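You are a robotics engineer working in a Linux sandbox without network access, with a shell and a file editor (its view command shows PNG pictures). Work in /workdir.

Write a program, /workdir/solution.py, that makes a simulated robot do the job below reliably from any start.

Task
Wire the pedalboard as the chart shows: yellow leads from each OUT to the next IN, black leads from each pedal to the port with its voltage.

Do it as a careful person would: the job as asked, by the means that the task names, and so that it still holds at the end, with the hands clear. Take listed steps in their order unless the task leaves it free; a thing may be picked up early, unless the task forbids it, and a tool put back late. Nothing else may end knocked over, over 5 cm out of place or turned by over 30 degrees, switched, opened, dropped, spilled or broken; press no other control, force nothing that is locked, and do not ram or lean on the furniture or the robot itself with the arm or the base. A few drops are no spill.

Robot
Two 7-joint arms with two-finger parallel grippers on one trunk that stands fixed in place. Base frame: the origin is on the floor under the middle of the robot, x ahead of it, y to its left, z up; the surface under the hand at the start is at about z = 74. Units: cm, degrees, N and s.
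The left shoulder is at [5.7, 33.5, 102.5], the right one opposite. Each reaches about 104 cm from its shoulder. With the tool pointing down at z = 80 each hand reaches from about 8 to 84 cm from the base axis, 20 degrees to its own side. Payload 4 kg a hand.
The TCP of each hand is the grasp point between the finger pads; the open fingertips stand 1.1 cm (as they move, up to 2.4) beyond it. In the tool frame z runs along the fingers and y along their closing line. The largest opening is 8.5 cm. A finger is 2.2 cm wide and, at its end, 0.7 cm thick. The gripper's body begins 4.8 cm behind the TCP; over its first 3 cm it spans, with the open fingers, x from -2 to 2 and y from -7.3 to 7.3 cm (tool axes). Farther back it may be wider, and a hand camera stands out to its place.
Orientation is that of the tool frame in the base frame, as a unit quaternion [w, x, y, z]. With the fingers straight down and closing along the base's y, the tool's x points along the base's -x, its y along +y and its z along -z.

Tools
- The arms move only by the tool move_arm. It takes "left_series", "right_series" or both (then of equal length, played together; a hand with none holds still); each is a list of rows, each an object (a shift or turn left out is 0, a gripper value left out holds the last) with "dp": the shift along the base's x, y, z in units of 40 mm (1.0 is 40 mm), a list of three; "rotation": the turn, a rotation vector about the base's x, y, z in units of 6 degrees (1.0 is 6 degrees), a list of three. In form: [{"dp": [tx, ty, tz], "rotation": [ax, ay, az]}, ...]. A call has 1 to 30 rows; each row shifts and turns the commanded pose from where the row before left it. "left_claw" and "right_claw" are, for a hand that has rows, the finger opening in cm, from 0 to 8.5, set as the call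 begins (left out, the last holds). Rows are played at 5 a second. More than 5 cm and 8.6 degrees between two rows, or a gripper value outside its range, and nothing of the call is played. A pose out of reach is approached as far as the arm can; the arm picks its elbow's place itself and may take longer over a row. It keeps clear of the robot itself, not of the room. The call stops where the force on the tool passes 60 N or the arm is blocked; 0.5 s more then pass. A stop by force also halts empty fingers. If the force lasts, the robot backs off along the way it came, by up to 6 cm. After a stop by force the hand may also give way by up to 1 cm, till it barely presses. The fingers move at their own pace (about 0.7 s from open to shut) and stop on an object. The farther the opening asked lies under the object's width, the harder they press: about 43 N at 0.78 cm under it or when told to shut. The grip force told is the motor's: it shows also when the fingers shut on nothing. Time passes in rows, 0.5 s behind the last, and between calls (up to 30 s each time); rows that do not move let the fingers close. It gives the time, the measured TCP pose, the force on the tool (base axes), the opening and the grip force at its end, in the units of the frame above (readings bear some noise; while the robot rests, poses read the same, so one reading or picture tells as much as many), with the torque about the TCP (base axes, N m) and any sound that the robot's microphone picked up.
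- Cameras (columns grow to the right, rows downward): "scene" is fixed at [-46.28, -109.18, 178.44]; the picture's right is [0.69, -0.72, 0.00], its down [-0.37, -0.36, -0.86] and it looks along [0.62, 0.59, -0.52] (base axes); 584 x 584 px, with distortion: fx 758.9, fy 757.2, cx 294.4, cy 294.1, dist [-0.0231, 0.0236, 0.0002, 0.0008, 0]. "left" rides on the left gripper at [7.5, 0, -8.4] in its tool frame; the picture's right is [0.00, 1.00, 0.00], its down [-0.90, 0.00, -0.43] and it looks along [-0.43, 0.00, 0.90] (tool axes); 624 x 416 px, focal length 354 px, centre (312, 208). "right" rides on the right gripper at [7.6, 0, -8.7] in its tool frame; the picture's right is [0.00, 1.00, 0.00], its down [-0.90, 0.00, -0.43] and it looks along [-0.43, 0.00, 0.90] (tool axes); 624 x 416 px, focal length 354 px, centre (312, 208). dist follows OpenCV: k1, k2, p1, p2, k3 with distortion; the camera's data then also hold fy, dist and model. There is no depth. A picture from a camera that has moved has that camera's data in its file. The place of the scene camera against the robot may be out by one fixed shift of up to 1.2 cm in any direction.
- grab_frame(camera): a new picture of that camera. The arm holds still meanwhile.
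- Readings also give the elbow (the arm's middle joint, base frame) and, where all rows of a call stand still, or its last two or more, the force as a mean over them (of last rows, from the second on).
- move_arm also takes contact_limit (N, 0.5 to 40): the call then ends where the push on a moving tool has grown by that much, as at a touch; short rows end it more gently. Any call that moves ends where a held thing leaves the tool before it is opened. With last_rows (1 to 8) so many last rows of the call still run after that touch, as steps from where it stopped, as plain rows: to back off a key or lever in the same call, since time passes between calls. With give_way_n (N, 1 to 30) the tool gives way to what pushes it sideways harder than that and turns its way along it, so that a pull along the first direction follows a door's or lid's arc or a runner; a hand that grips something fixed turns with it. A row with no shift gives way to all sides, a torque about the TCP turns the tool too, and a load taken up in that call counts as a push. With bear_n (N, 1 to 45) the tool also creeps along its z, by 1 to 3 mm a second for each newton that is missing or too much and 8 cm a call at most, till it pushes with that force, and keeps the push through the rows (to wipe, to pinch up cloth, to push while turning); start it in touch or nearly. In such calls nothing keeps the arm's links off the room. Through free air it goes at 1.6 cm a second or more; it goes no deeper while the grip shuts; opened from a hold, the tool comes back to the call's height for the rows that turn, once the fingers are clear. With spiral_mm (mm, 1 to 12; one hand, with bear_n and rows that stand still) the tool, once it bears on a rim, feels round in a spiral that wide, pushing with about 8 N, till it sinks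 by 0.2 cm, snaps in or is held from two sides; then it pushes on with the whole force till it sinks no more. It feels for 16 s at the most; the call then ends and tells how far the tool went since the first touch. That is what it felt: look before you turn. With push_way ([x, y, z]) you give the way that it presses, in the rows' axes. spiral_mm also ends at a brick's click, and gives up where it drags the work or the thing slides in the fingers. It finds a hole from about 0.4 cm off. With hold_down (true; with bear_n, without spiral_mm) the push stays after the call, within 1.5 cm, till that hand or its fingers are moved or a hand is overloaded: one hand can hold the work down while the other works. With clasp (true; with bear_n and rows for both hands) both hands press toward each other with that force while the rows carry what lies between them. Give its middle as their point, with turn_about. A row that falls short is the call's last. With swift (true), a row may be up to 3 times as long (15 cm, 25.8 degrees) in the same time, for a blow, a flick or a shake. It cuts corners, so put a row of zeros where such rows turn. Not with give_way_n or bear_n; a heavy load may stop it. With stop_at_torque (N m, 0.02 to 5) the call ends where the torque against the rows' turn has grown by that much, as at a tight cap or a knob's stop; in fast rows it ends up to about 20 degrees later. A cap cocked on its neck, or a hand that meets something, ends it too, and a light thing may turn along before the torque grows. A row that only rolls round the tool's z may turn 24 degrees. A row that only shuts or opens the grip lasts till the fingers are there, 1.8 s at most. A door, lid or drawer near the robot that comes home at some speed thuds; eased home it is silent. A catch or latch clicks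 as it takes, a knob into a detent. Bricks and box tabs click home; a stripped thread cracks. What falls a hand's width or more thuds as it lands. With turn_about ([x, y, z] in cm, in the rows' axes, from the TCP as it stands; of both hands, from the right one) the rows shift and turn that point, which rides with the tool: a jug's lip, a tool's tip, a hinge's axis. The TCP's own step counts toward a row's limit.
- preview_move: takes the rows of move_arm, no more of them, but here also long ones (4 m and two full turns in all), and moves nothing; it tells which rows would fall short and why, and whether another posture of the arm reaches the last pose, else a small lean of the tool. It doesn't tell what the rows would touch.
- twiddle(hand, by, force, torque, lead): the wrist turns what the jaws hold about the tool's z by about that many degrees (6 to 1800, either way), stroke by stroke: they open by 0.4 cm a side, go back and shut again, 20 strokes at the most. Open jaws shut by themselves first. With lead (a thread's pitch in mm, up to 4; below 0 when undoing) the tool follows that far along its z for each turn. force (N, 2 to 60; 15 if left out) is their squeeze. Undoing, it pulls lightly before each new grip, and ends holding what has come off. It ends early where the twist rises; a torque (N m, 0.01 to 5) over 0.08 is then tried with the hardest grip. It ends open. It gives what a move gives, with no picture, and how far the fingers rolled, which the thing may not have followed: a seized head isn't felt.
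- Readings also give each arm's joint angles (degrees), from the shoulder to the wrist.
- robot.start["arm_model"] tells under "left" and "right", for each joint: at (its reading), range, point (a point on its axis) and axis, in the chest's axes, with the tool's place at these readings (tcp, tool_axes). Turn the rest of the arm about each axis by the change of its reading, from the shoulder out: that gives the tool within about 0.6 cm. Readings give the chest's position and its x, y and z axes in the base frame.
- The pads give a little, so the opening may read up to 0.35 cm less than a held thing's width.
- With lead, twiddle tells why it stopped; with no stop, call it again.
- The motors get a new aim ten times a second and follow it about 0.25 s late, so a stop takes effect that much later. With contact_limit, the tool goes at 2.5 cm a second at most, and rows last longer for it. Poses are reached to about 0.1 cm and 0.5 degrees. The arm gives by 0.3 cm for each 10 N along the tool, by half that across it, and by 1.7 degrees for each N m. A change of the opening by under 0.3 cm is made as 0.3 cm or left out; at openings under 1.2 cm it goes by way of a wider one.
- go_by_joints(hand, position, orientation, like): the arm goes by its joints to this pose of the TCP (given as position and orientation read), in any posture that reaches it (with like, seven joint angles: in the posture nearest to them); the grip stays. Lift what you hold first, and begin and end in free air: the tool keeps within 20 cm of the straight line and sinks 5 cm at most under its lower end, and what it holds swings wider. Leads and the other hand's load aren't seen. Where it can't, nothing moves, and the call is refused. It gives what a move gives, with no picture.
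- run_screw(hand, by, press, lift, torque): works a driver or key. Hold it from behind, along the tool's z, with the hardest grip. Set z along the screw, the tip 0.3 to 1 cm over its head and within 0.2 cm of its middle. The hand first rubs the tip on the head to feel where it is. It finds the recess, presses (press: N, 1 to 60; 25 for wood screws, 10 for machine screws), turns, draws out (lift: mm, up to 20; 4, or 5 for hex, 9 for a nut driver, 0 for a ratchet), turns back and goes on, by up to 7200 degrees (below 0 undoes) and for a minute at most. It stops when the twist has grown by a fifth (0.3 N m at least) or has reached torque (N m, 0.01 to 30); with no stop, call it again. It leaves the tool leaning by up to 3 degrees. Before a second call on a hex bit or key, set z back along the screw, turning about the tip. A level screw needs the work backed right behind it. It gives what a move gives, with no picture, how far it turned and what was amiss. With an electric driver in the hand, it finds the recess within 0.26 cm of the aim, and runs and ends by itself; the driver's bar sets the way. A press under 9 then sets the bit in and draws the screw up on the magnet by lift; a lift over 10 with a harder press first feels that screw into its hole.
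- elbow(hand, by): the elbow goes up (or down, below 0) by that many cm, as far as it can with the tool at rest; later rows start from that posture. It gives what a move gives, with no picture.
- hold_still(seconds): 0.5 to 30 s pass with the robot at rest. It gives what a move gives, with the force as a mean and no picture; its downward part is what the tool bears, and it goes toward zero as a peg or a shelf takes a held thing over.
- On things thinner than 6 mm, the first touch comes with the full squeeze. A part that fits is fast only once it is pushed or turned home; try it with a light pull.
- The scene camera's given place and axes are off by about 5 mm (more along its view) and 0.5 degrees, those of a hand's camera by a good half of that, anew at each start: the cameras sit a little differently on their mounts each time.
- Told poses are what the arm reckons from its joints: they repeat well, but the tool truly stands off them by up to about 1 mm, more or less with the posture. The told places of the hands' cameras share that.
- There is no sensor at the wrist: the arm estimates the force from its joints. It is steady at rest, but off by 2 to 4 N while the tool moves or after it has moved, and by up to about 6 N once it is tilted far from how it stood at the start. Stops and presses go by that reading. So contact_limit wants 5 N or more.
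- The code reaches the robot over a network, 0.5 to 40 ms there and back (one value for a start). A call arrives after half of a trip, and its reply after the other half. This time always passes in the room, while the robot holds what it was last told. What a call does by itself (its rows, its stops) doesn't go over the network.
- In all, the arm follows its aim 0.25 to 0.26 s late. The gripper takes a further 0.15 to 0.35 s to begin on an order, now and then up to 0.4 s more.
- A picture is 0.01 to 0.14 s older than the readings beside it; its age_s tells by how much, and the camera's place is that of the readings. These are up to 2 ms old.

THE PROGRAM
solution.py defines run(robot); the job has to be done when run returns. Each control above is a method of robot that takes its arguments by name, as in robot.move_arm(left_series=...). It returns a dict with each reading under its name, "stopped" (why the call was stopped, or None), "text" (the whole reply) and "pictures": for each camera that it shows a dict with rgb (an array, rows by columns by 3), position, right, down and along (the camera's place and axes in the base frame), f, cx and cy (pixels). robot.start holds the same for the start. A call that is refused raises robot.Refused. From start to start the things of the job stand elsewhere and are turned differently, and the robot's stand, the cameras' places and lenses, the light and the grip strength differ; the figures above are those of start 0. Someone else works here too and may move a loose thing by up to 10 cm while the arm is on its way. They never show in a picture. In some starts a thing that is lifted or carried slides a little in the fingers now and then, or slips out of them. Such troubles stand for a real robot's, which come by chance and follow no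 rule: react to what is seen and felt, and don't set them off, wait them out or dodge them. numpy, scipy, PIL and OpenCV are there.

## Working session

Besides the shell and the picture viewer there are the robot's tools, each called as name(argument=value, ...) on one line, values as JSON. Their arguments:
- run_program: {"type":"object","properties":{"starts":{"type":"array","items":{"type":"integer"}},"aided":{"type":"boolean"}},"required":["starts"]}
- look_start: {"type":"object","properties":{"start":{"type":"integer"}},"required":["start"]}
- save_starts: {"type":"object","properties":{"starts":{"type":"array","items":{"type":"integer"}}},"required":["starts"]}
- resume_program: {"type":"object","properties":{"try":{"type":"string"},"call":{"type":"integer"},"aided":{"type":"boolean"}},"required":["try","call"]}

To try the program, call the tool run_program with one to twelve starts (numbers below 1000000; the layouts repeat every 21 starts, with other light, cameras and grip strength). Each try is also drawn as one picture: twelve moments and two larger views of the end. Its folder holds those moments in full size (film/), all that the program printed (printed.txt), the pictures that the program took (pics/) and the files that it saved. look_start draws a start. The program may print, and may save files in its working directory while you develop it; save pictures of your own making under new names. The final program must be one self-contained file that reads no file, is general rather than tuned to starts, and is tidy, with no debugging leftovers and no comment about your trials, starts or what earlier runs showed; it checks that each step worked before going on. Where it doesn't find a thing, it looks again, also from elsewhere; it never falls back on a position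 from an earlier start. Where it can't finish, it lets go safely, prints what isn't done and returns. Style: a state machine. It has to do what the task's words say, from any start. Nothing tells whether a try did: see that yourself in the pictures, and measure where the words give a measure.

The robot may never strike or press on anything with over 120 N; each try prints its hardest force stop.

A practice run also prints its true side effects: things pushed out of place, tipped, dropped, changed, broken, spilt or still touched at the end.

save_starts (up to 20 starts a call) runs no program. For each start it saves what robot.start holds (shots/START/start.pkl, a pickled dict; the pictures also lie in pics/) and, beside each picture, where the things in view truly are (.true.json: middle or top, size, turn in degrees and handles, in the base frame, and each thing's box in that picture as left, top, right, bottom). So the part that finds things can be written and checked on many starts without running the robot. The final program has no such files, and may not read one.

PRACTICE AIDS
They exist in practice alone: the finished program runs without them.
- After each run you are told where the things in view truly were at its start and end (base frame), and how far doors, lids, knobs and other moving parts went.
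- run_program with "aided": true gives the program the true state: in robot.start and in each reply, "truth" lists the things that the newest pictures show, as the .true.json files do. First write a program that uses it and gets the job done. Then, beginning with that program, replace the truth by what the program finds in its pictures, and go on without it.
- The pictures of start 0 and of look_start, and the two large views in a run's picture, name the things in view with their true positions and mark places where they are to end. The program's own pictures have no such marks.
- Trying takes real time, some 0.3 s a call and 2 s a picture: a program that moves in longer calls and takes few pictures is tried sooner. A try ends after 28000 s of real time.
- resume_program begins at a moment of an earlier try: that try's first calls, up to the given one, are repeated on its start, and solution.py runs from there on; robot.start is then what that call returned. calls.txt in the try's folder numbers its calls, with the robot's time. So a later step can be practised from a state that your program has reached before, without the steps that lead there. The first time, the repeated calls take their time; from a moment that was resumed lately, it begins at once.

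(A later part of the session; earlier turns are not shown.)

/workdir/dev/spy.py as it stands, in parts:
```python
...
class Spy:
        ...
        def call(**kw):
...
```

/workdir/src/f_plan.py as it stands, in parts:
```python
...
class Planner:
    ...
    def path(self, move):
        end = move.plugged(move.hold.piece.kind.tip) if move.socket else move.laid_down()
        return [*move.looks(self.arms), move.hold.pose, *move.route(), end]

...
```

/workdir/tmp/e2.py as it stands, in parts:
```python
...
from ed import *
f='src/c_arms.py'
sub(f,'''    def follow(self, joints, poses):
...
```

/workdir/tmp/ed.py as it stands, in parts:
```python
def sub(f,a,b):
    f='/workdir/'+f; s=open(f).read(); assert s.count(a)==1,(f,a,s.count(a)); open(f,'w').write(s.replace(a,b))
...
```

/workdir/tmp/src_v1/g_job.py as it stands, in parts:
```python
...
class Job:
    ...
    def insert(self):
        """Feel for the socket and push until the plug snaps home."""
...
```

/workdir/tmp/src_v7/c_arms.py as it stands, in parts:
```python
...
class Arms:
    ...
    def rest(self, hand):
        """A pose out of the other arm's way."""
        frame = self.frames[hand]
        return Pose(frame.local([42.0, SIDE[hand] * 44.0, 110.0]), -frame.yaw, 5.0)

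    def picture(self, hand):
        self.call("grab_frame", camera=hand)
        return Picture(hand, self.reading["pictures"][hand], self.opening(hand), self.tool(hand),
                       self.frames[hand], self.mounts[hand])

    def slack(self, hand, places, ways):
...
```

```bash
cd /workdir; cat src/g_job.py; cat dev/spy.py dev/build.py
```

```text
# ---------------------------------------------------------------- the job

class State(Enum):
    POSTURE = auto()
    FIND_BOARD = auto()
    READ_SOCKETS = auto()
    READ_CHART = auto()
    SURVEY = auto()
    PLAN = auto()
    LOOK = auto()
    GRASP = auto()
    CARRY = auto()
    AIM = auto()
    ENTER = auto()
    FEEL = auto()
    SEAT = auto()
    WITHDRAW = auto()
    LAY_DOWN = auto()
    LET_GO = auto()
    UNHOOK = auto()
    INSPECT = auto()
    FINISH = auto()
    DONE = auto()


SOCKET_VIEWS = ((18, 0, 25, 32, 0), (21, -35, 25, 25, 0), (13, 0, 35, 24, 0), (14, 35, 25, 25, 0), (19, 0, 5, 28, 0),
                (16, 0, 0, 28, -18))        # how far to the hand's side, then as viewpoint takes them
MOVE_BUDGET = 70
TIDY_BUDGET = 9                     # moves for one link after which other leads are left where they lie
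SNAG_BUDGET = 8
SNAG_FORCE = 14.0                   # a move with or near a cable ends at this pull
HOME_STRETCH = 1.4                  # over this last part of its way a socket holds a plug straight
HOME_WITHIN = 0.4
HOME_FORCE = 22.0
ENTERED, STAYS_IN = 0.5, 1.1        # depths at which a tip is surely past the rim, and carries its plug


class Job:
    """The state machine: each state is a method that does one step, checks it and names the next state."""

    def __init__(self, robot):
        self.arms = Arms(robot)
        self.sockets = self.board = self.move = self.planner = None
        self.links = []
        self.plugged = {}           # for each socket with a plug in it, how far that is short of home
        self.doubtful = set()       # sockets to look at closely
        self.all_checked = False
        self.made = []              # all moves that were begun
        self.setbacks = []          # those that failed
        self.pulled = []            # sockets whose plug was taken out again
        self.tried = []             # for each round of planning, the link that it served
        self.snags = []             # the hand of each snag
        self.last_down = {}         # for each hand, its last pose among the cables

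    def run(self):
        state = State.POSTURE
        while state is not State.DONE:
            state = self.step(state)

    def step(self, state):
        try:
            return getattr(self, state.name.lower())()
        except Snagged as snag:
            self.snags.append(snag.hand)
            return State.UNHOOK

    @property
    def open_links(self):
        return [link for link in self.links if any(self.plugged.get(socket) != 0.0 for socket in link.sockets)]

    def kind_in(self, socket):
        return next(link.kind for link in self.links if socket in link.sockets)

    def plug_in(self, socket):
        return Plug.seated(self.kind_in(socket), socket, self.plugged[socket])

    def pictures_from(self, choices):
        """A picture by each hand from the first of its poses that it reaches."""
        paths = {}
        for hand, poses in choices.items():
            for pose in poses:
                if self.arms.within_reach(hand, pose):
                    paths[hand] = [pose]
                    break
        if paths and not self.arms.move(paths):
            for hand, path in paths.items():
                self.arms.move({hand: path})
        return [self.arms.picture(hand) for hand in paths]

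    def set_back(self, state=State.LET_GO):
        self.setbacks.append(self.made[-1])
        return state

    # ------------------------------------------------------------ getting to know the board

    def posture(self):
        for hand in HANDS:
            self.arms.take_work_posture(hand)
        return State.FIND_BOARD

    def find_board(self):
        pictures = []
        for yaw in (0.0, 35.0, -30.0, 70.0):
            pictures += self.pictures_from({hand: [Pose(np.array([42.0, SIDE[hand] * 24.0, 38.0]), SIDE[hand] * yaw, 22.0)]
                                            for hand in HANDS})
            frame = rough_board(pictures)
            if frame:
                self.arms.frames = {hand: Frame(frame.origin + ROUGH_TABLE_Z * UP, frame.yaw) for hand in HANDS}
                return State.READ_SOCKETS
        return State.FINISH

    def read_sockets(self):
        """Look at the boxes' fronts from several sides, which also calibrates the cameras."""
        pictures = []
        for shift in (0.0, -6.0, 6.0):
            for v, yaw, tilt, distance, below in SOCKET_VIEWS:
                pictures += self.pictures_from({hand: [
                    viewpoint(np.array([0.0, SIDE[hand] * v + 2.0 + shift, SOCKET_H]), yaw, tilt + more / 2, distance + more, below)
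                    for more in (0, 4, 8, 12)] for hand in HANDS})
            calibrate(self.arms, pictures)
            self.sockets = name_sockets(calibrate(self.arms, pictures))
            if self.sockets:
                self.board = Board(self.sockets)
                return State.READ_CHART
        return State.FINISH

    def read_chart(self):
        for aside, distance in ((12.0, 48.0), (4.0, 55.0), (20.0, 44.0)):
            for picture in self.pictures_from({hand: [
                    viewpoint(np.array([25.0, self.board.middle + SIDE[hand] * aside, 12.0]), -SIDE[hand] * 10.0, 34.0,
                              distance + more, below=9.0) for more in (0, 10)] for hand in HANDS}):
                chain = chart_row(picture)
                if chain and chain[-1] == AMP:
                    self.links = list_links(self.sockets, chain)
                    return State.SURVEY
        return State.FINISH

    # ------------------------------------------------------------ seeing and deciding

    def survey(self):
        """Trace all leads from above, and from other places too while one is unclear."""
        pictures, views = [], []
        for shift in (0.0, 9.0, -12.0):
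            new = self.pictures_from({hand: [Pose(np.array([u, self.board.middle + v + shift, 41.0]), 0.0, tilt)
                                             for u, tilt in ((-25.0, 8.0), (-30.0, 12.0), (-36.0, 17.0), (-43.0, 22.0))]
                                      for hand, v in (("left", 19.0), ("right", -27.0))})
            pictures += new
            if not self.board.edges_known and not self.board.find_edges(pictures):
                continue
            views += [TopView(picture, self.board, (self.board.front / 2 + 4.0, picture.eye[1]),
                              (5.0 - self.board.front / 2, 47.0)) for picture in new]
            seated = [self.plug_in(socket) for socket in self.plugged]
            leads = [lead for kind in KINDS for lead in find_leads(
                views, kind, [plug for plug in seated if plug.kind is kind], [link.sockets for link in self.links])]
            self.planner = Planner(self.arms, self.board, leads, self.made, self.setbacks)
            if self.is_as_expected(leads):
                break
        return State.PLAN if views else State.FINISH

    def is_as_expected(self, leads):
        """Whether all leads were seen whole, and seated just where they were put."""
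        expected = [link.sockets & set(self.plugged) for link in self.links]
        return (len(leads) == len(self.links) and all(plug.match for lead in leads for plug in lead.plugs)
                and all(sockets in [lead.sockets for lead in leads] for sockets in expected))

    def crossed_links(self):
        """Links whose sockets were seen to hold plugs of two different leads."""
        whole = [lead for lead in self.planner.leads if all(plug.match for plug in lead.plugs)]
        return [link for link in self.links if sum(bool(lead.sockets & link.sockets) for lead in whole) == 2]

    def proposals(self):
        """Moves, the most urgent first: keep leads on the table, put right what is in the sockets, make the open links."""
        yield from self.planner.ranked(self.planner.rescues(), 6)
        for socket, short in self.plugged.items():
            if short:
                stuck = sum(move.hold.piece.socket == socket for move in self.setbacks) > 1 + 2 * self.pulled.count(socket)
                yield from self.planner.ranked(self.planner.in_socket(socket, pull_out=stuck), 6)
        for link in self.crossed_links():
            socket = [socket for socket in self.plugged if socket in link.sockets][-1]
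            if self.pulled.count(socket) < 2:
                yield from self.planner.ranked(self.planner.in_socket(socket, pull_out=True), 6)
        links = self.open_links
        for first, link in enumerate(links):
            yield from self.planner.moves(links[first:], tidy=self.tried.count(link) <= TIDY_BUDGET)

    def plan(self):
        """Take the first proposal that the arms can follow; when there is none, check every socket once more."""
        self.tried.append(next(iter(self.open_links), None))
        if len(self.tried) > MOVE_BUDGET:
            return State.FINISH
        for move in self.proposals():
            hand, idle = move.hold.hand, other(move.hold.hand)
            if self.arms.prepare({hand: self.planner.path(move), idle: [self.arms.rest(idle)]}):
                self.move, self.all_checked = move, False
                self.made.append(move)
                return State.LOOK
        if self.all_checked:
            return State.FINISH
        self.doubtful, self.all_checked = {socket for link in self.links for socket in link.sockets}, True
        return State.INSPECT

    # ------------------------------------------------------------ one move

    def look(self):
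        """Measure a loose piece from two places; it may have been moved meanwhile."""
        hand, piece = self.move.hold.hand, self.move.hold.piece
        alongs = np.arange(-2.4, 2.5, 0.3) if isinstance(piece, Plug) else [0.0]
        views, sightings = [], []
        for index in range(2):
            paths = {hand: [self.move.holding(piece=piece).looks(self.arms)[index]], other(hand): [self.arms.rest(other(hand))]}
            if not self.arms.move(paths, **{hand + "_claw": self.move.hold.opening}):
                return self.set_back()
            if not piece.socket:
                views.append(TopView(self.arms.picture(hand), self.board, piece.middle, (9.0, 9.0), cell=0.06))
                piece = views[-1].search(piece, alongs, np.arange(-3.0, 3.1, 0.2), range(-24, 25, 8))
                sightings.append(piece)
                if piece.match < 0.65:
                    return self.set_back()
        if views:
            piece = fit_piece(triangulate(views, sightings), views)
            if piece.middle[2] < piece.radius + 0.45 and piece.pitch > -8.0:
                piece = fit_piece(piece, views[1:], lying=True)
        for share in (0.0, 0.5, 1.0):
            move = self.move.holding(piece=piece, tilt=self.move.hold.tilt - share * piece.pitch * (-1 if self.move.hold.turn else 1))
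            if piece.match > 0.7 and self.planner.is_clear(move, margin=0.05):
                self.move = move
                return State.GRASP
        return self.set_back()

    def grasp(self):
        """Lower the open fingers round the piece, feeling for the table, and shut them."""
        hold, arms = self.move.hold, self.arms
        arms.sounds.clear()
        if hold.piece.socket:
            self.doubtful.add(hold.piece.socket)
        over, aside = hold.pose.shifted(1.6 * UP), -self.planner.sidestep(hold) * INWARD
        if not self.follow([hold.backed_off(3.5).shifted(aside), *[over.shifted(aside)] * bool(aside.any()), over]):
            return self.set_back()
        on_table = hold.bite < BITE
        aim = hold.pose.shifted(-0.45 * on_table * UP)
        stopped = not arms.play({hold.hand: arms.rows(hold.hand, [aim], pace=0.2)}, contact_limit=6.0)
        height = arms.pose(hold.hand).place[2]
        if height > hold.pose.place[2] + 0.25:
            return self.set_back()
        if on_table:
            arms.nudge(hold.hand, (TABLE_GAP + (0.0 if stopped else height - aim.place[2])) * UP)
        arms.grip(hold.hand, 0.0)
        return State.CARRY if self.is_held() else self.set_back()

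    def is_held(self):
        width = 2 * self.move.hold.piece.radius
        return max(width - 0.3, 0.04) < self.arms.opening(self.move.hold.hand) < width + 0.2

    def follow(self, path):
        """Take the working hand along a path; False if something held it back."""
        return self.arms.move({self.move.hold.hand: path}, pace=2.5, contact_limit=SNAG_FORCE)

    def carry(self):
        hold = self.move.hold
        if hold.piece.socket and self.move.socket:
            return State.SEAT
        if hold.piece.socket:
            self.pulled.append(hold.piece.socket)
            if not self.back_out(hold.piece.socket):
                return self.set_back()
        arrived = self.follow(self.move.route())
        if not self.is_held():
            return self.set_back()
        if arrived:
            return State.AIM if self.move.socket else State.LAY_DOWN
        here = hold.held(self.arms.pose(hold.hand))
        place = here.middle + min(gap(hold.piece.middle, here.middle), 4.0) * unit(lifted(hold.piece.middle - here.middle, 0.0))
        self.move = Move(hold, [(place + min(-9.0 - place[0], 0.0) * INWARD, wrap(here.yaw, hold.piece.yaw))])
        self.follow(self.move.route()[-1:])
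        return self.set_back(State.LAY_DOWN)

    def aim(self):
        """See where the plug sits in the fingers now, and bring its tip before the socket's mouth."""
        hold, arms = self.move.hold, self.arms
        self.move = self.move.holding(slide=slide_of(hold.held(arms.pose(hold.hand)), arms.picture(hold.hand)))
        self.doubtful.add(self.move.socket)
        arrived = arms.move({hold.hand: [self.move.plugged(-0.6)]}, pace=0.6)
        return State.ENTER if arrived and self.is_held() else State.WITHDRAW

    def tip(self):
        """Where the held plug's tip is; its u is its depth in the socket."""
        return self.move.hold.riding(self.move.hold.piece.tip, self.arms.pose(self.move.hold.hand))

    def push(self, depth, force):
        """Push the plug to a depth against a force at most, and ease off again."""
        arms, hand = self.arms, self.move.hold.hand
        way, start = depth + ARM_GIVE * force - self.tip()[0], arms.pose(hand).place[0]
        if way > 0.0 and arms.nudge(hand, way * INWARD, math.ceil(way / 0.25), contact_limit=force):
            arms.nudge(hand, (arms.pose(hand).place[0] - start - way) * INWARD)

    def rock(self, sway, force):
        """Rock the plug about its tip while pushing, which frees one that is wedged."""
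        hold, tip, pose = self.move.hold, self.tip(), self.arms.pose(self.move.hold.hand)
        leans = [replace(pose, yaw=pose.yaw + 1.5 * aside, tilt=pose.tilt + sway * up)
                 for aside, up in ((0, -1), (1, -0.5), (1, 0.5), (0, 1), (-1, 0.5), (-1, -0.5), (0, -1), (0, 0))]
        self.arms.press(hold.hand, force, [hold.placing(hold.piece.tip, tip, lean) for lean in leans])

    def back_out(self, socket):
        """Draw the held plug straight back from a socket; False if it stays in."""
        for _ in range(3):
            way = self.tip()[0] + STANDOFF
            if way < 0.4:
                self.plugged.pop(socket, None)
                return True
            self.arms.nudge(self.move.hold.hand, -way * INWARD, math.ceil(way / 0.4), contact_limit=30.0)
        return False

    def enter(self):
        """Push the tip into the socket's mouth; a power plug's is so short that only the snap tells it is in."""
        if self.move.hold.piece.kind is PATCH:
            self.push(ENTERED + 0.4, 10.0)
            return State.SEAT if self.tip()[0] > ENTERED else State.FEEL
        self.push(POWER.tip, HOME_FORCE)
        if self.arms.heard("snap"):
            return self.seated()
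        return State.FEEL if sum(move.socket == self.move.socket for move in self.setbacks) > 2 else State.WITHDRAW

    def feel(self):
        """Feel round for the mouth with a tip that has met the rim."""
        self.arms.press(self.move.hold.hand, 9.0, spiral_mm=4.5)
        return State.SEAT if self.is_held() and ("sank" in self.arms.stop or self.tip()[0] > ENTERED) else State.WITHDRAW

    def seat(self):
        """Push until the plug snaps home; a long tip gently where it could wedge, and rocking it where it sticks."""
        socket, kind = self.move.socket, self.move.hold.piece.kind
        straight = kind.tip - HOME_STRETCH
        for sway in (0.0, 2.5, 4.5, 6.5) if kind is PATCH else (0.0,):
            if sway:
                self.rock(*((sway, 11.0) if self.tip()[0] < straight else (2.5, 18.0)))
            if self.tip()[0] < straight:
                self.push(straight, 14.0)
            if self.tip()[0] > straight - 0.1:
                self.push(kind.tip, HOME_FORCE)
            if self.arms.heard("snap"):
                return self.seated()
            if not self.is_held():
                break
        if kind is POWER or self.tip()[0] < STAYS_IN:
            return State.WITHDRAW
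        self.plugged[socket] = float(np.clip(kind.tip - self.tip()[0], HOME_WITHIN, kind.tip))
        return self.set_back()

    def seated(self):
        self.plugged[self.move.socket] = 0.0
        return State.LET_GO

    def withdraw(self):
        """Take a plug that did not go in back to a free place on the table."""
        self.arms.ease_off(self.move.hold.hand)
        if not (self.back_out(self.move.socket) and self.is_held()):
            return self.set_back()
        _, self.move = self.planner.withdrawal(self.move.hold, self.move.socket)
        self.follow(self.move.route()[1:])
        return self.set_back(State.LAY_DOWN)

    def lay_down(self):
        hold = self.move.hold
        pose = self.arms.pose(hold.hand)
        self.follow([pose.shifted((LAY_H - hold.held(pose).middle[2]) * UP)])
        return State.LET_GO

    def let_go(self):
        hold, arms = self.move.hold, self.arms
        arms.ease_off(hold.hand)
        if arms.opening(hold.hand) < hold.opening - 0.3:
            arms.grip(hold.hand, hold.opening - 0.1)
        pose = self.last_down[hold.hand] = arms.pose(hold.hand)
        self.follow([pose.shifted(3.0 * UP - 0.4 * INWARD), pose.shifted(13.0 * UP - 3.0 * INWARD)])
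        if arms.stop:
            raise Snagged(hold.hand)
        if arms.heard("pop"):
            self.doubtful.update(self.plugged)
        return State.INSPECT if self.doubtful else State.SURVEY

    def unhook(self):
        """Free a hand that has caught a cable: give the cable slack, open wide and leave it to one side."""
        hand = self.snags[-1]
        if hand not in self.last_down or len(self.snags) > SNAG_BUDGET:
            return State.FINISH
        (u, v, _), yaw = self.last_down[hand].place, self.last_down[hand].yaw
        low = Pose(np.array([min(u, -10.0), v, 8.0]), yaw)
        way = heading(wrap(2.0 * yaw) / 2.0) * (-5.0 if len(self.snags) % 2 else 3.0)
        self.doubtful.update(self.plugged)
        self.arms.move({hand: [low]}, pace=2.0, contact_limit=25.0)
        self.arms.grip(hand, 7.0)
        self.arms.move({hand: [low.shifted(way), low.shifted(way).at_height(28.0)]}, contact_limit=SNAG_FORCE)
        if self.arms.stop:
            raise Snagged(hand)
        return self.set_back(State.INSPECT if self.doubtful else State.SURVEY)

    def inspect(self):
        """Look closely at a doubtful socket: is it empty, or how far is its plug in?"""
        socket = max(self.doubtful, key=lambda socket: socket.v)
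        self.doubtful.remove(socket)
        hand = min(HANDS, key=lambda hand: self.planner.strain(hand, 20.0, socket)
                   + 0.02 * np.linalg.norm(self.arms.pose(hand).place - socket.mouth))
        snapped, shorts, hole = self.plugged.pop(socket, None) == 0.0, [], False
        for aside in (0.0, 6.0, -6.0):
            poses = [viewpoint(socket.mouth - 1.5 * INWARD, 0.0, tilt, 24.0, below=10.0).shifted(aside * LEFTWARD)
                     for tilt in (12.0, 20.0, 28.0, 36.0)]
            pose = next((pose for pose in poses if self.arms.within_reach(hand, pose)), poses[-1])
            self.arms.move({hand: [pose], other(hand): [self.arms.rest(other(hand))]})
            picture = self.arms.picture(hand)
            hole |= any(abs(sighting.v - socket.v) < 0.4 for sighting in sight_sockets(picture))
            match, short = plug_in(TopView(picture, self.board, socket.mouth - 4.0 * INWARD, (7.0, 9.0), cell=0.06),
                                   self.kind_in(socket), socket)
            shorts += [short] * bool(match > 0.85)
            if len(shorts) > (hole or not snapped) or (hole and not shorts and match < 0.6):
                break
        if len(shorts) > hole:          # two views tell a plug that is part way in from one that lies under the socket
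            short = float(np.mean(shorts))
            self.plugged[socket] = 0.0 if snapped and short < HOME_WITHIN else max(short, 0.2)
        elif snapped and not hole:
            self.plugged[socket] = 0.0
        return State.INSPECT if self.doubtful else State.SURVEY

    def finish(self):
        if len(self.snags) <= SNAG_BUDGET:
            self.arms.move({hand: [self.arms.rest(hand)] for hand in HANDS})
        if not self.links:
            print("Not done: the board, its sockets or the chart could not be read; nothing was wired.")
        for link in self.open_links:
            print(f"Not done: {link}.")
        for link in self.crossed_links() if self.planner else []:
            print(f"Not done: {link}; these sockets hold different leads.")
        return State.DONE


def run(robot):
    Job(robot).run()

import pickle as _pickle, time as _time, traceback as _tb
_LOG = open('log.txt', 'a', buffering=1)
def log(*a): print(*a, file=_LOG)
np.set_printoptions(suppress=True, linewidth=250, precision=2)
class Spy:
    """Development wrapper: logs calls and saves pictures."""
    def __init__(s, robot):
        s.r = robot; s.start = robot.start; s.Refused = robot.Refused; s.n = 0; s.c = 0; s.last = dict(robot.start); s.arms = None; s.tag = ''
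    def __getattr__(s, name):
        def call(**kw):
            try: rep = getattr(s.r, name)(**kw)
            except s.Refused as e: log('   REFUSED', name, str(e)[:200]); s.c += 1; raise
            s.c += 1
            if name == 'preview_move':
                if 'fall short' in rep['text']: log('   #%d preview:' % s.c, rep['text'][:230].replace('\n', ' '))
                return rep
            s.last.update(rep)
            if name == 'grab_frame':
                cam = kw['camera']; d = dict(rep['pictures'][cam]); d.update(cam=cam, tag=s.tag, call=s.c, truth=rep.get('truth'), reading={k: v for k, v in s.last.items() if k.startswith(('left_', 'right_'))})
                if s.arms and cam != 'scene':
                    f = s.arms.frames[cam]; d.update(frame=(f.origin.copy(), f.yaw), mount=s.arms.mounts[cam].copy())
                _pickle.dump(d, open('p%03d.pkl' % s.n, 'wb')); log('   #%d pic %d %s %s' % (s.c, s.n, cam, s.tag), [l for l in rep['text'].split('\n') if l.startswith('heard')] or ''); s.n += 1
                return rep
            out = '   #%d t=%.1f %s' % (s.c, rep['time'], name[:4])
            for h in HANDS:
                if h + '_series' in kw or kw.get('hand') == h:
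                    w, x, y, z = rep[h + '_orientation']; f = s.arms.frames[h]
                    p = Pose.of(f.local(rep[h + '_position']), f.axes @ Rotation.from_quat([x, y, z, w]).as_matrix())
                    out += ' %s%s %s op%.2f F%s q%s' % (h[0], p.place.round(2), p.angles.round().astype(int), rep[h + '_opening'], np.round(np.array(rep[h + '_force']) @ f.axes.T).astype(int), np.round(rep[h + '_joint angles']).astype(int))
            extra = [l for l in rep['text'].split('\n') if 'joints allow' not in l and not l.startswith(('left_', 'right_', 'chest', 'time', 'stopped', 'stops so far'))]
            log('   ' + ' '.join(out.split()).replace('[ ', '['), {k: v for k, v in kw.items() if k in ('contact_limit', 'bear_n', 'by')} or '', ('STOP ' + rep['stopped'])[:150] if rep['stopped'] else '', extra or '')
            return rep
        return call
def _pc(p): return '%s(%s y%.0f p%.0f m%.2f)' % (type(p).__name__ if not getattr(p, 'socket', None) else str(p.socket), ' '.join('%.2f' % x for x in p.middle), p.yaw, p.pitch, p.match)
def _mv(m): return '%s %s %s tilt%.0f turn%.0f roll%.0f -> %s %s' % (m.hold.hand, m.hold.piece.kind.name, _pc(m.hold.piece), m.hold.tilt, m.hold.turn, m.hold.roll, m.socket or 'lay', ' '.join(('HOIST' if p[2] > 30 else '') + '(%.0f %.0f y%.0f)' % (p[0], p[1], y) for p, y in m.stations))
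def _dump(job):
    P = lambda p: dict(kind=p.kind.name, middle=p.middle, yaw=p.yaw, pitch=p.pitch, match=p.match, socket=p.socket and (p.socket.box, p.socket.label))
    return dict(sockets={k: (s.label, s.v) for k, s in job.sockets.items()} if job.sockets else None, edges=job.board and (job.board.front, job.board.left, job.board.right), plugged={(s.box, s.label): float(x) for s, x in job.plugged.items()},
                leads=job.planner and [dict(plugs=[P(p) for p in l.plugs], course=l.course) for l in job.planner.leads], frames={h: (f.origin, f.yaw) for h, f in job.arms.frames.items()}, mounts=job.arms.mounts,
                arm_model=job.arms.robot.start['arm_model'], chest=job.arms.robot.start['chest position'], n=job.arms.robot.n, call=job.arms.robot.c, tried=[l and job.links.index(l) for l in job.tried])
class DevJob(Job):
    surveys = 0
    def step(self, state):
        spy = self.arms.robot; spy.tag = state.name; nb = len(self.setbacks); t = _time.process_time()
        if (_time.time() - T0 > DEV_LIMIT or len(self.made) > 45) and state is State.PLAN: log('TIME LIMIT'); print('DEV TIME LIMIT'); return State.FINISH
        nxt = super().step(state)
        log('%s -> %s cpu %.1f %s' % (state.name, nxt.name, _time.process_time() - t, 'SETBACK' if len(self.setbacks) > nb else ''))
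        if state is State.READ_SOCKETS and self.sockets: log('sockets', [(s.label, round(float(s.v), 2)) for s in self.sockets.values()], self.arms.frames, self.arms.mounts)
        if state is State.SURVEY and self.planner:
            log('S%d edges %s ok=%s' % (self.surveys, np.round([self.board.front, self.board.left, self.board.right], 1), self.is_as_expected(self.planner.leads)))
            for l in self.planner.leads:
                if len(l.sockets) < 2: log('     ', l.kind.name, *map(_pc, l.plugs))
            _pickle.dump(_dump(self), open('s%03d.pkl' % self.surveys, 'wb')); self.surveys += 1
        if state is State.PLAN and nxt is State.LOOK: log('MOVE %d' % len(self.tried), _mv(self.move))
        if state is State.INSPECT: log('   plugged', {str(s): round(float(x), 2) for s, x in self.plugged.items() if x}, len(self.plugged))
        if state is State.AIM: log('   slide %.2f' % self.move.hold.slide)
        if state in (State.ENTER, State.FEEL, State.SEAT): log('   depth %.2f' % self.tip()[0])
        if state is State.WITHDRAW: log('   withdraw', _mv(self.move))
        if state is State.LOOK: log('   seen', _pc(self.move.hold.piece))
        return nxt
DEV_PICS, DEV_LIMIT, T0 = True, 3600, _time.time()
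def run(robot):
    spy = Spy(robot); job = DevJob(spy); spy.arms = job.arms
    try: job.run()
    except Exception: log(_tb.format_exc()); print(_tb.format_exc()[-600:])
    print('moves', len(job.tried), 'setbacks', len(job.setbacks), 'plugged', len(job.plugged), 'open', len(job.open_links), 'sim %.0f' % spy.last['time'], 'wall %.0f' % (_time.time() - T0))
import glob,sys
def core(): return ''.join(open(f).read() for f in sorted(glob.glob('/workdir/src/*.py')))
def load():
    import types; m=types.ModuleType('sol'); sys.modules['sol']=m; exec(compile(core(),'sol','exec'),m.__dict__); return m
if __name__=='__main__':
    open('/workdir/solution.py','w').write(core()+''.join('\n'+open(f).read() for f in sys.argv[1:]))
```

```bash
cd /workdir; cat tmp/ed.py; cat tmp/t_age.py; cat tmp/br.py; cat tmp/t_ins.py
```

```text
def sub(f,a,b):
    f='/workdir/'+f; s=open(f).read(); assert s.count(a)==1,(f,a,s.count(a)); open(f,'w').write(s.replace(a,b))
def between(f,a,b,new):
    f='/workdir/'+f; s=open(f).read(); assert s.count(a)==1,(f,a,s.count(a)); i=s.index(a); j=s.index(b,i+1) if b else len(s); open(f,'w').write(s[:i]+new+s[j:])
import sys,glob,pickle,re; sys.path.insert(0,'/workdir/tmp')
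from t_look2 import *
for run in sorted(sum([glob.glob('runs/'+a+'*') for a in sys.argv[1:]],[])):
    run=run[5:]; T=open(f'runs/{run}/log.txt').read().split('MOVE ')[1:]; H=[]; ages=[]; job=jobof(run,0); res=[]
    for t in T[:26]:
        g=re.match(r'(\d+) (\w+) (\w+) (Plug)\((\S+) (\S+) (\S+) y(\S+) p.*?tilt(\S+) turn(\S+) roll(\S+)',t)
        if not g or 'LOOK -> GRASP' not in t: continue
        P=[int(x) for x in re.findall(r'pic (\d+)',t[:t.index('LOOK -> GRASP')])]
        kind=S.PATCH if g[3]=='yellow' else S.POWER; piece=S.Plug(kind,np.array([float(g[5]),float(g[6]),float(g[7])]),float(g[8]))
        views=[];si=[]
        for i in P:
            d=raw(run,i); ages.append(d.get('age_s',-1))
            views.append(S.TopView(pic(d),job.board,piece.middle,(9.,9.),cell=0.06)); piece=views[-1].search(piece,np.arange(-2.4,2.5,.3),np.arange(-3,3.1,.2),range(-24,25,8)); si.append(piece)
        f=S.fit_piece(S.triangulate(views,si),views); H.append('%s%s%.2f'%(g[2][0],g[3][0].upper(),f.middle[2]-f.radius))
    print(run,'age %.2f-%.2f'%(min(ages),max(ages)),' '.join(H),flush=True)
import sys,re
# one line per move: number, hand, kind, place, hold, goal, remarks
for run in sys.argv[1:]:
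    print('==',run); out=[]
    for l in open(f'/workdir/runs/{run}/log.txt'):
        m=re.match(r'MOVE (\d+) (\w)\w+ (\w)\w+ (.*?)\((\S+) (\S+) \S+ y(\S+) p\S+ m(\S+)\) tilt(\S+) turn(\S+) roll(\S+) -> (.*?) ?(\(.*)?$',l)
        if m:
            n,h,k,ty,u,v,y,mt,t,tu,ro,goal,st=m.groups()
            out.append('%s %s%s%s(%.0f,%.0f,y%s)%s%s%s>%s'%(n,h,k.upper(),{'Plug':'','Piece':'c'}.get(ty,'@'),float(u),float(v),y,'t'+t if float(t) else '','T'*(abs(float(tu))>1),'R'*(abs(float(ro))>1),goal.replace(' ','') if goal[:3]!='lay' else 'H'*('HOIST' in l)+st[st.rfind('('):].replace(' ',',')))
        elif out:
            if 'SETBACK' in l: out[-1]+=' !'+l.split()[0]
            elif 'ok=False' in l: out[-1]+=' ?'
            elif 'heard' in l and 'pop' in l: out[-1]+=' POP'
            elif 'heard' in l and 'thud' in l: out[-1]+=' THUD'
            elif 'STOP' in l and 'contact_limit' not in l and 'bear_n' not in l: out[-1]+=' STOP'
            elif 'spiral' in l or ("'bear_n': 9" in l): out[-1]+=' spi'
            elif 'bear_n' in l: out[-1]+=' rock'
            elif l.startswith(('Trace','TIME','NOTE')): out[-1]+=' '+l.strip()[:60]
    print(' | '.join(out))
import sys,re,glob
kind=sys.argv[1]; runs=sorted(sum([glob.glob('/workdir/runs/'+a+'*') for a in sys.argv[2:]],[]))
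for run in runs:
    T=open(run+'/log.txt').read().split('MOVE ')[1:]
    for t in T:
        h=t.split('\n')[0]
        if kind not in h or '-> lay' in h or 'CARRY -> AIM' not in t: continue
        body=t[t.index('CARRY -> AIM'):]; body=re.split(r'-> (LET_GO|WITHDRAW)',body)[0]
        P=re.findall(r'#\d+ t=\S+ move [lr]\[(\S+) +(\S+) +(\S+) ?\] \[ ?(\S+) (\S+) (\S+)\] op\S+ F\[(\S+) (\S+) (\S+)\](.*)',body)
        if not P: continue
        u0,v0,h0=map(float,P[0][:3]); s=''
        for p in P[1:7]:
            tag='S' if "'bear_n': 9" in p[9] else 'R' if 'bear_n' in p[9] else 'p' if 'contact' in p[9] else None
            if tag: s+=' %s%.2f'%(tag,float(p[0])-u0-0.6)+('(%.2f,%.2f)'%(float(p[1])-v0,float(p[2])-h0) if tag=='S' else '')+('|' if 'STOP' in p[9] else '[%s]'%p[6])+('SNAP' if 'snap' in p[9] else '')
        ok='snap' in body
        print(run[-2:],h.split()[0],h.split()[1][0],re.search(r'tilt(\S+)',h)[1],h.split('-> ')[1].split(' (')[0].replace(' ',''),'p'+re.search(r'seen.* p(\S+)',t)[1],'sl'+re.search(r'slide (\S+)',t)[1],s,'' if ok else 'FAIL')
```

```bash
cd /workdir; cp -r src tmp/src_v8; python3 - <<'E'
import sys; sys.path.insert(0,'tmp')
from ed import *
sub('src/c_arms.py','''    def picture(self, hand):
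        self.call("grab_frame", camera=hand)
''','''    def picture(self, hand):
        """A picture is a little older than its readings, so the arm first comes to rest."""
        self.call("hold_still", seconds=0.5)
        self.call("grab_frame", camera=hand)
''')
sub('dev/spy.py','''            s.last.update(rep)
''','''            s.last.update(rep)
            if name == 'hold_still' and 'heard' not in rep['text']: return rep
''')
E
python3 dev/build.py dev/spy.py; python3 -c "import solution"
```

```text
(no output)
```

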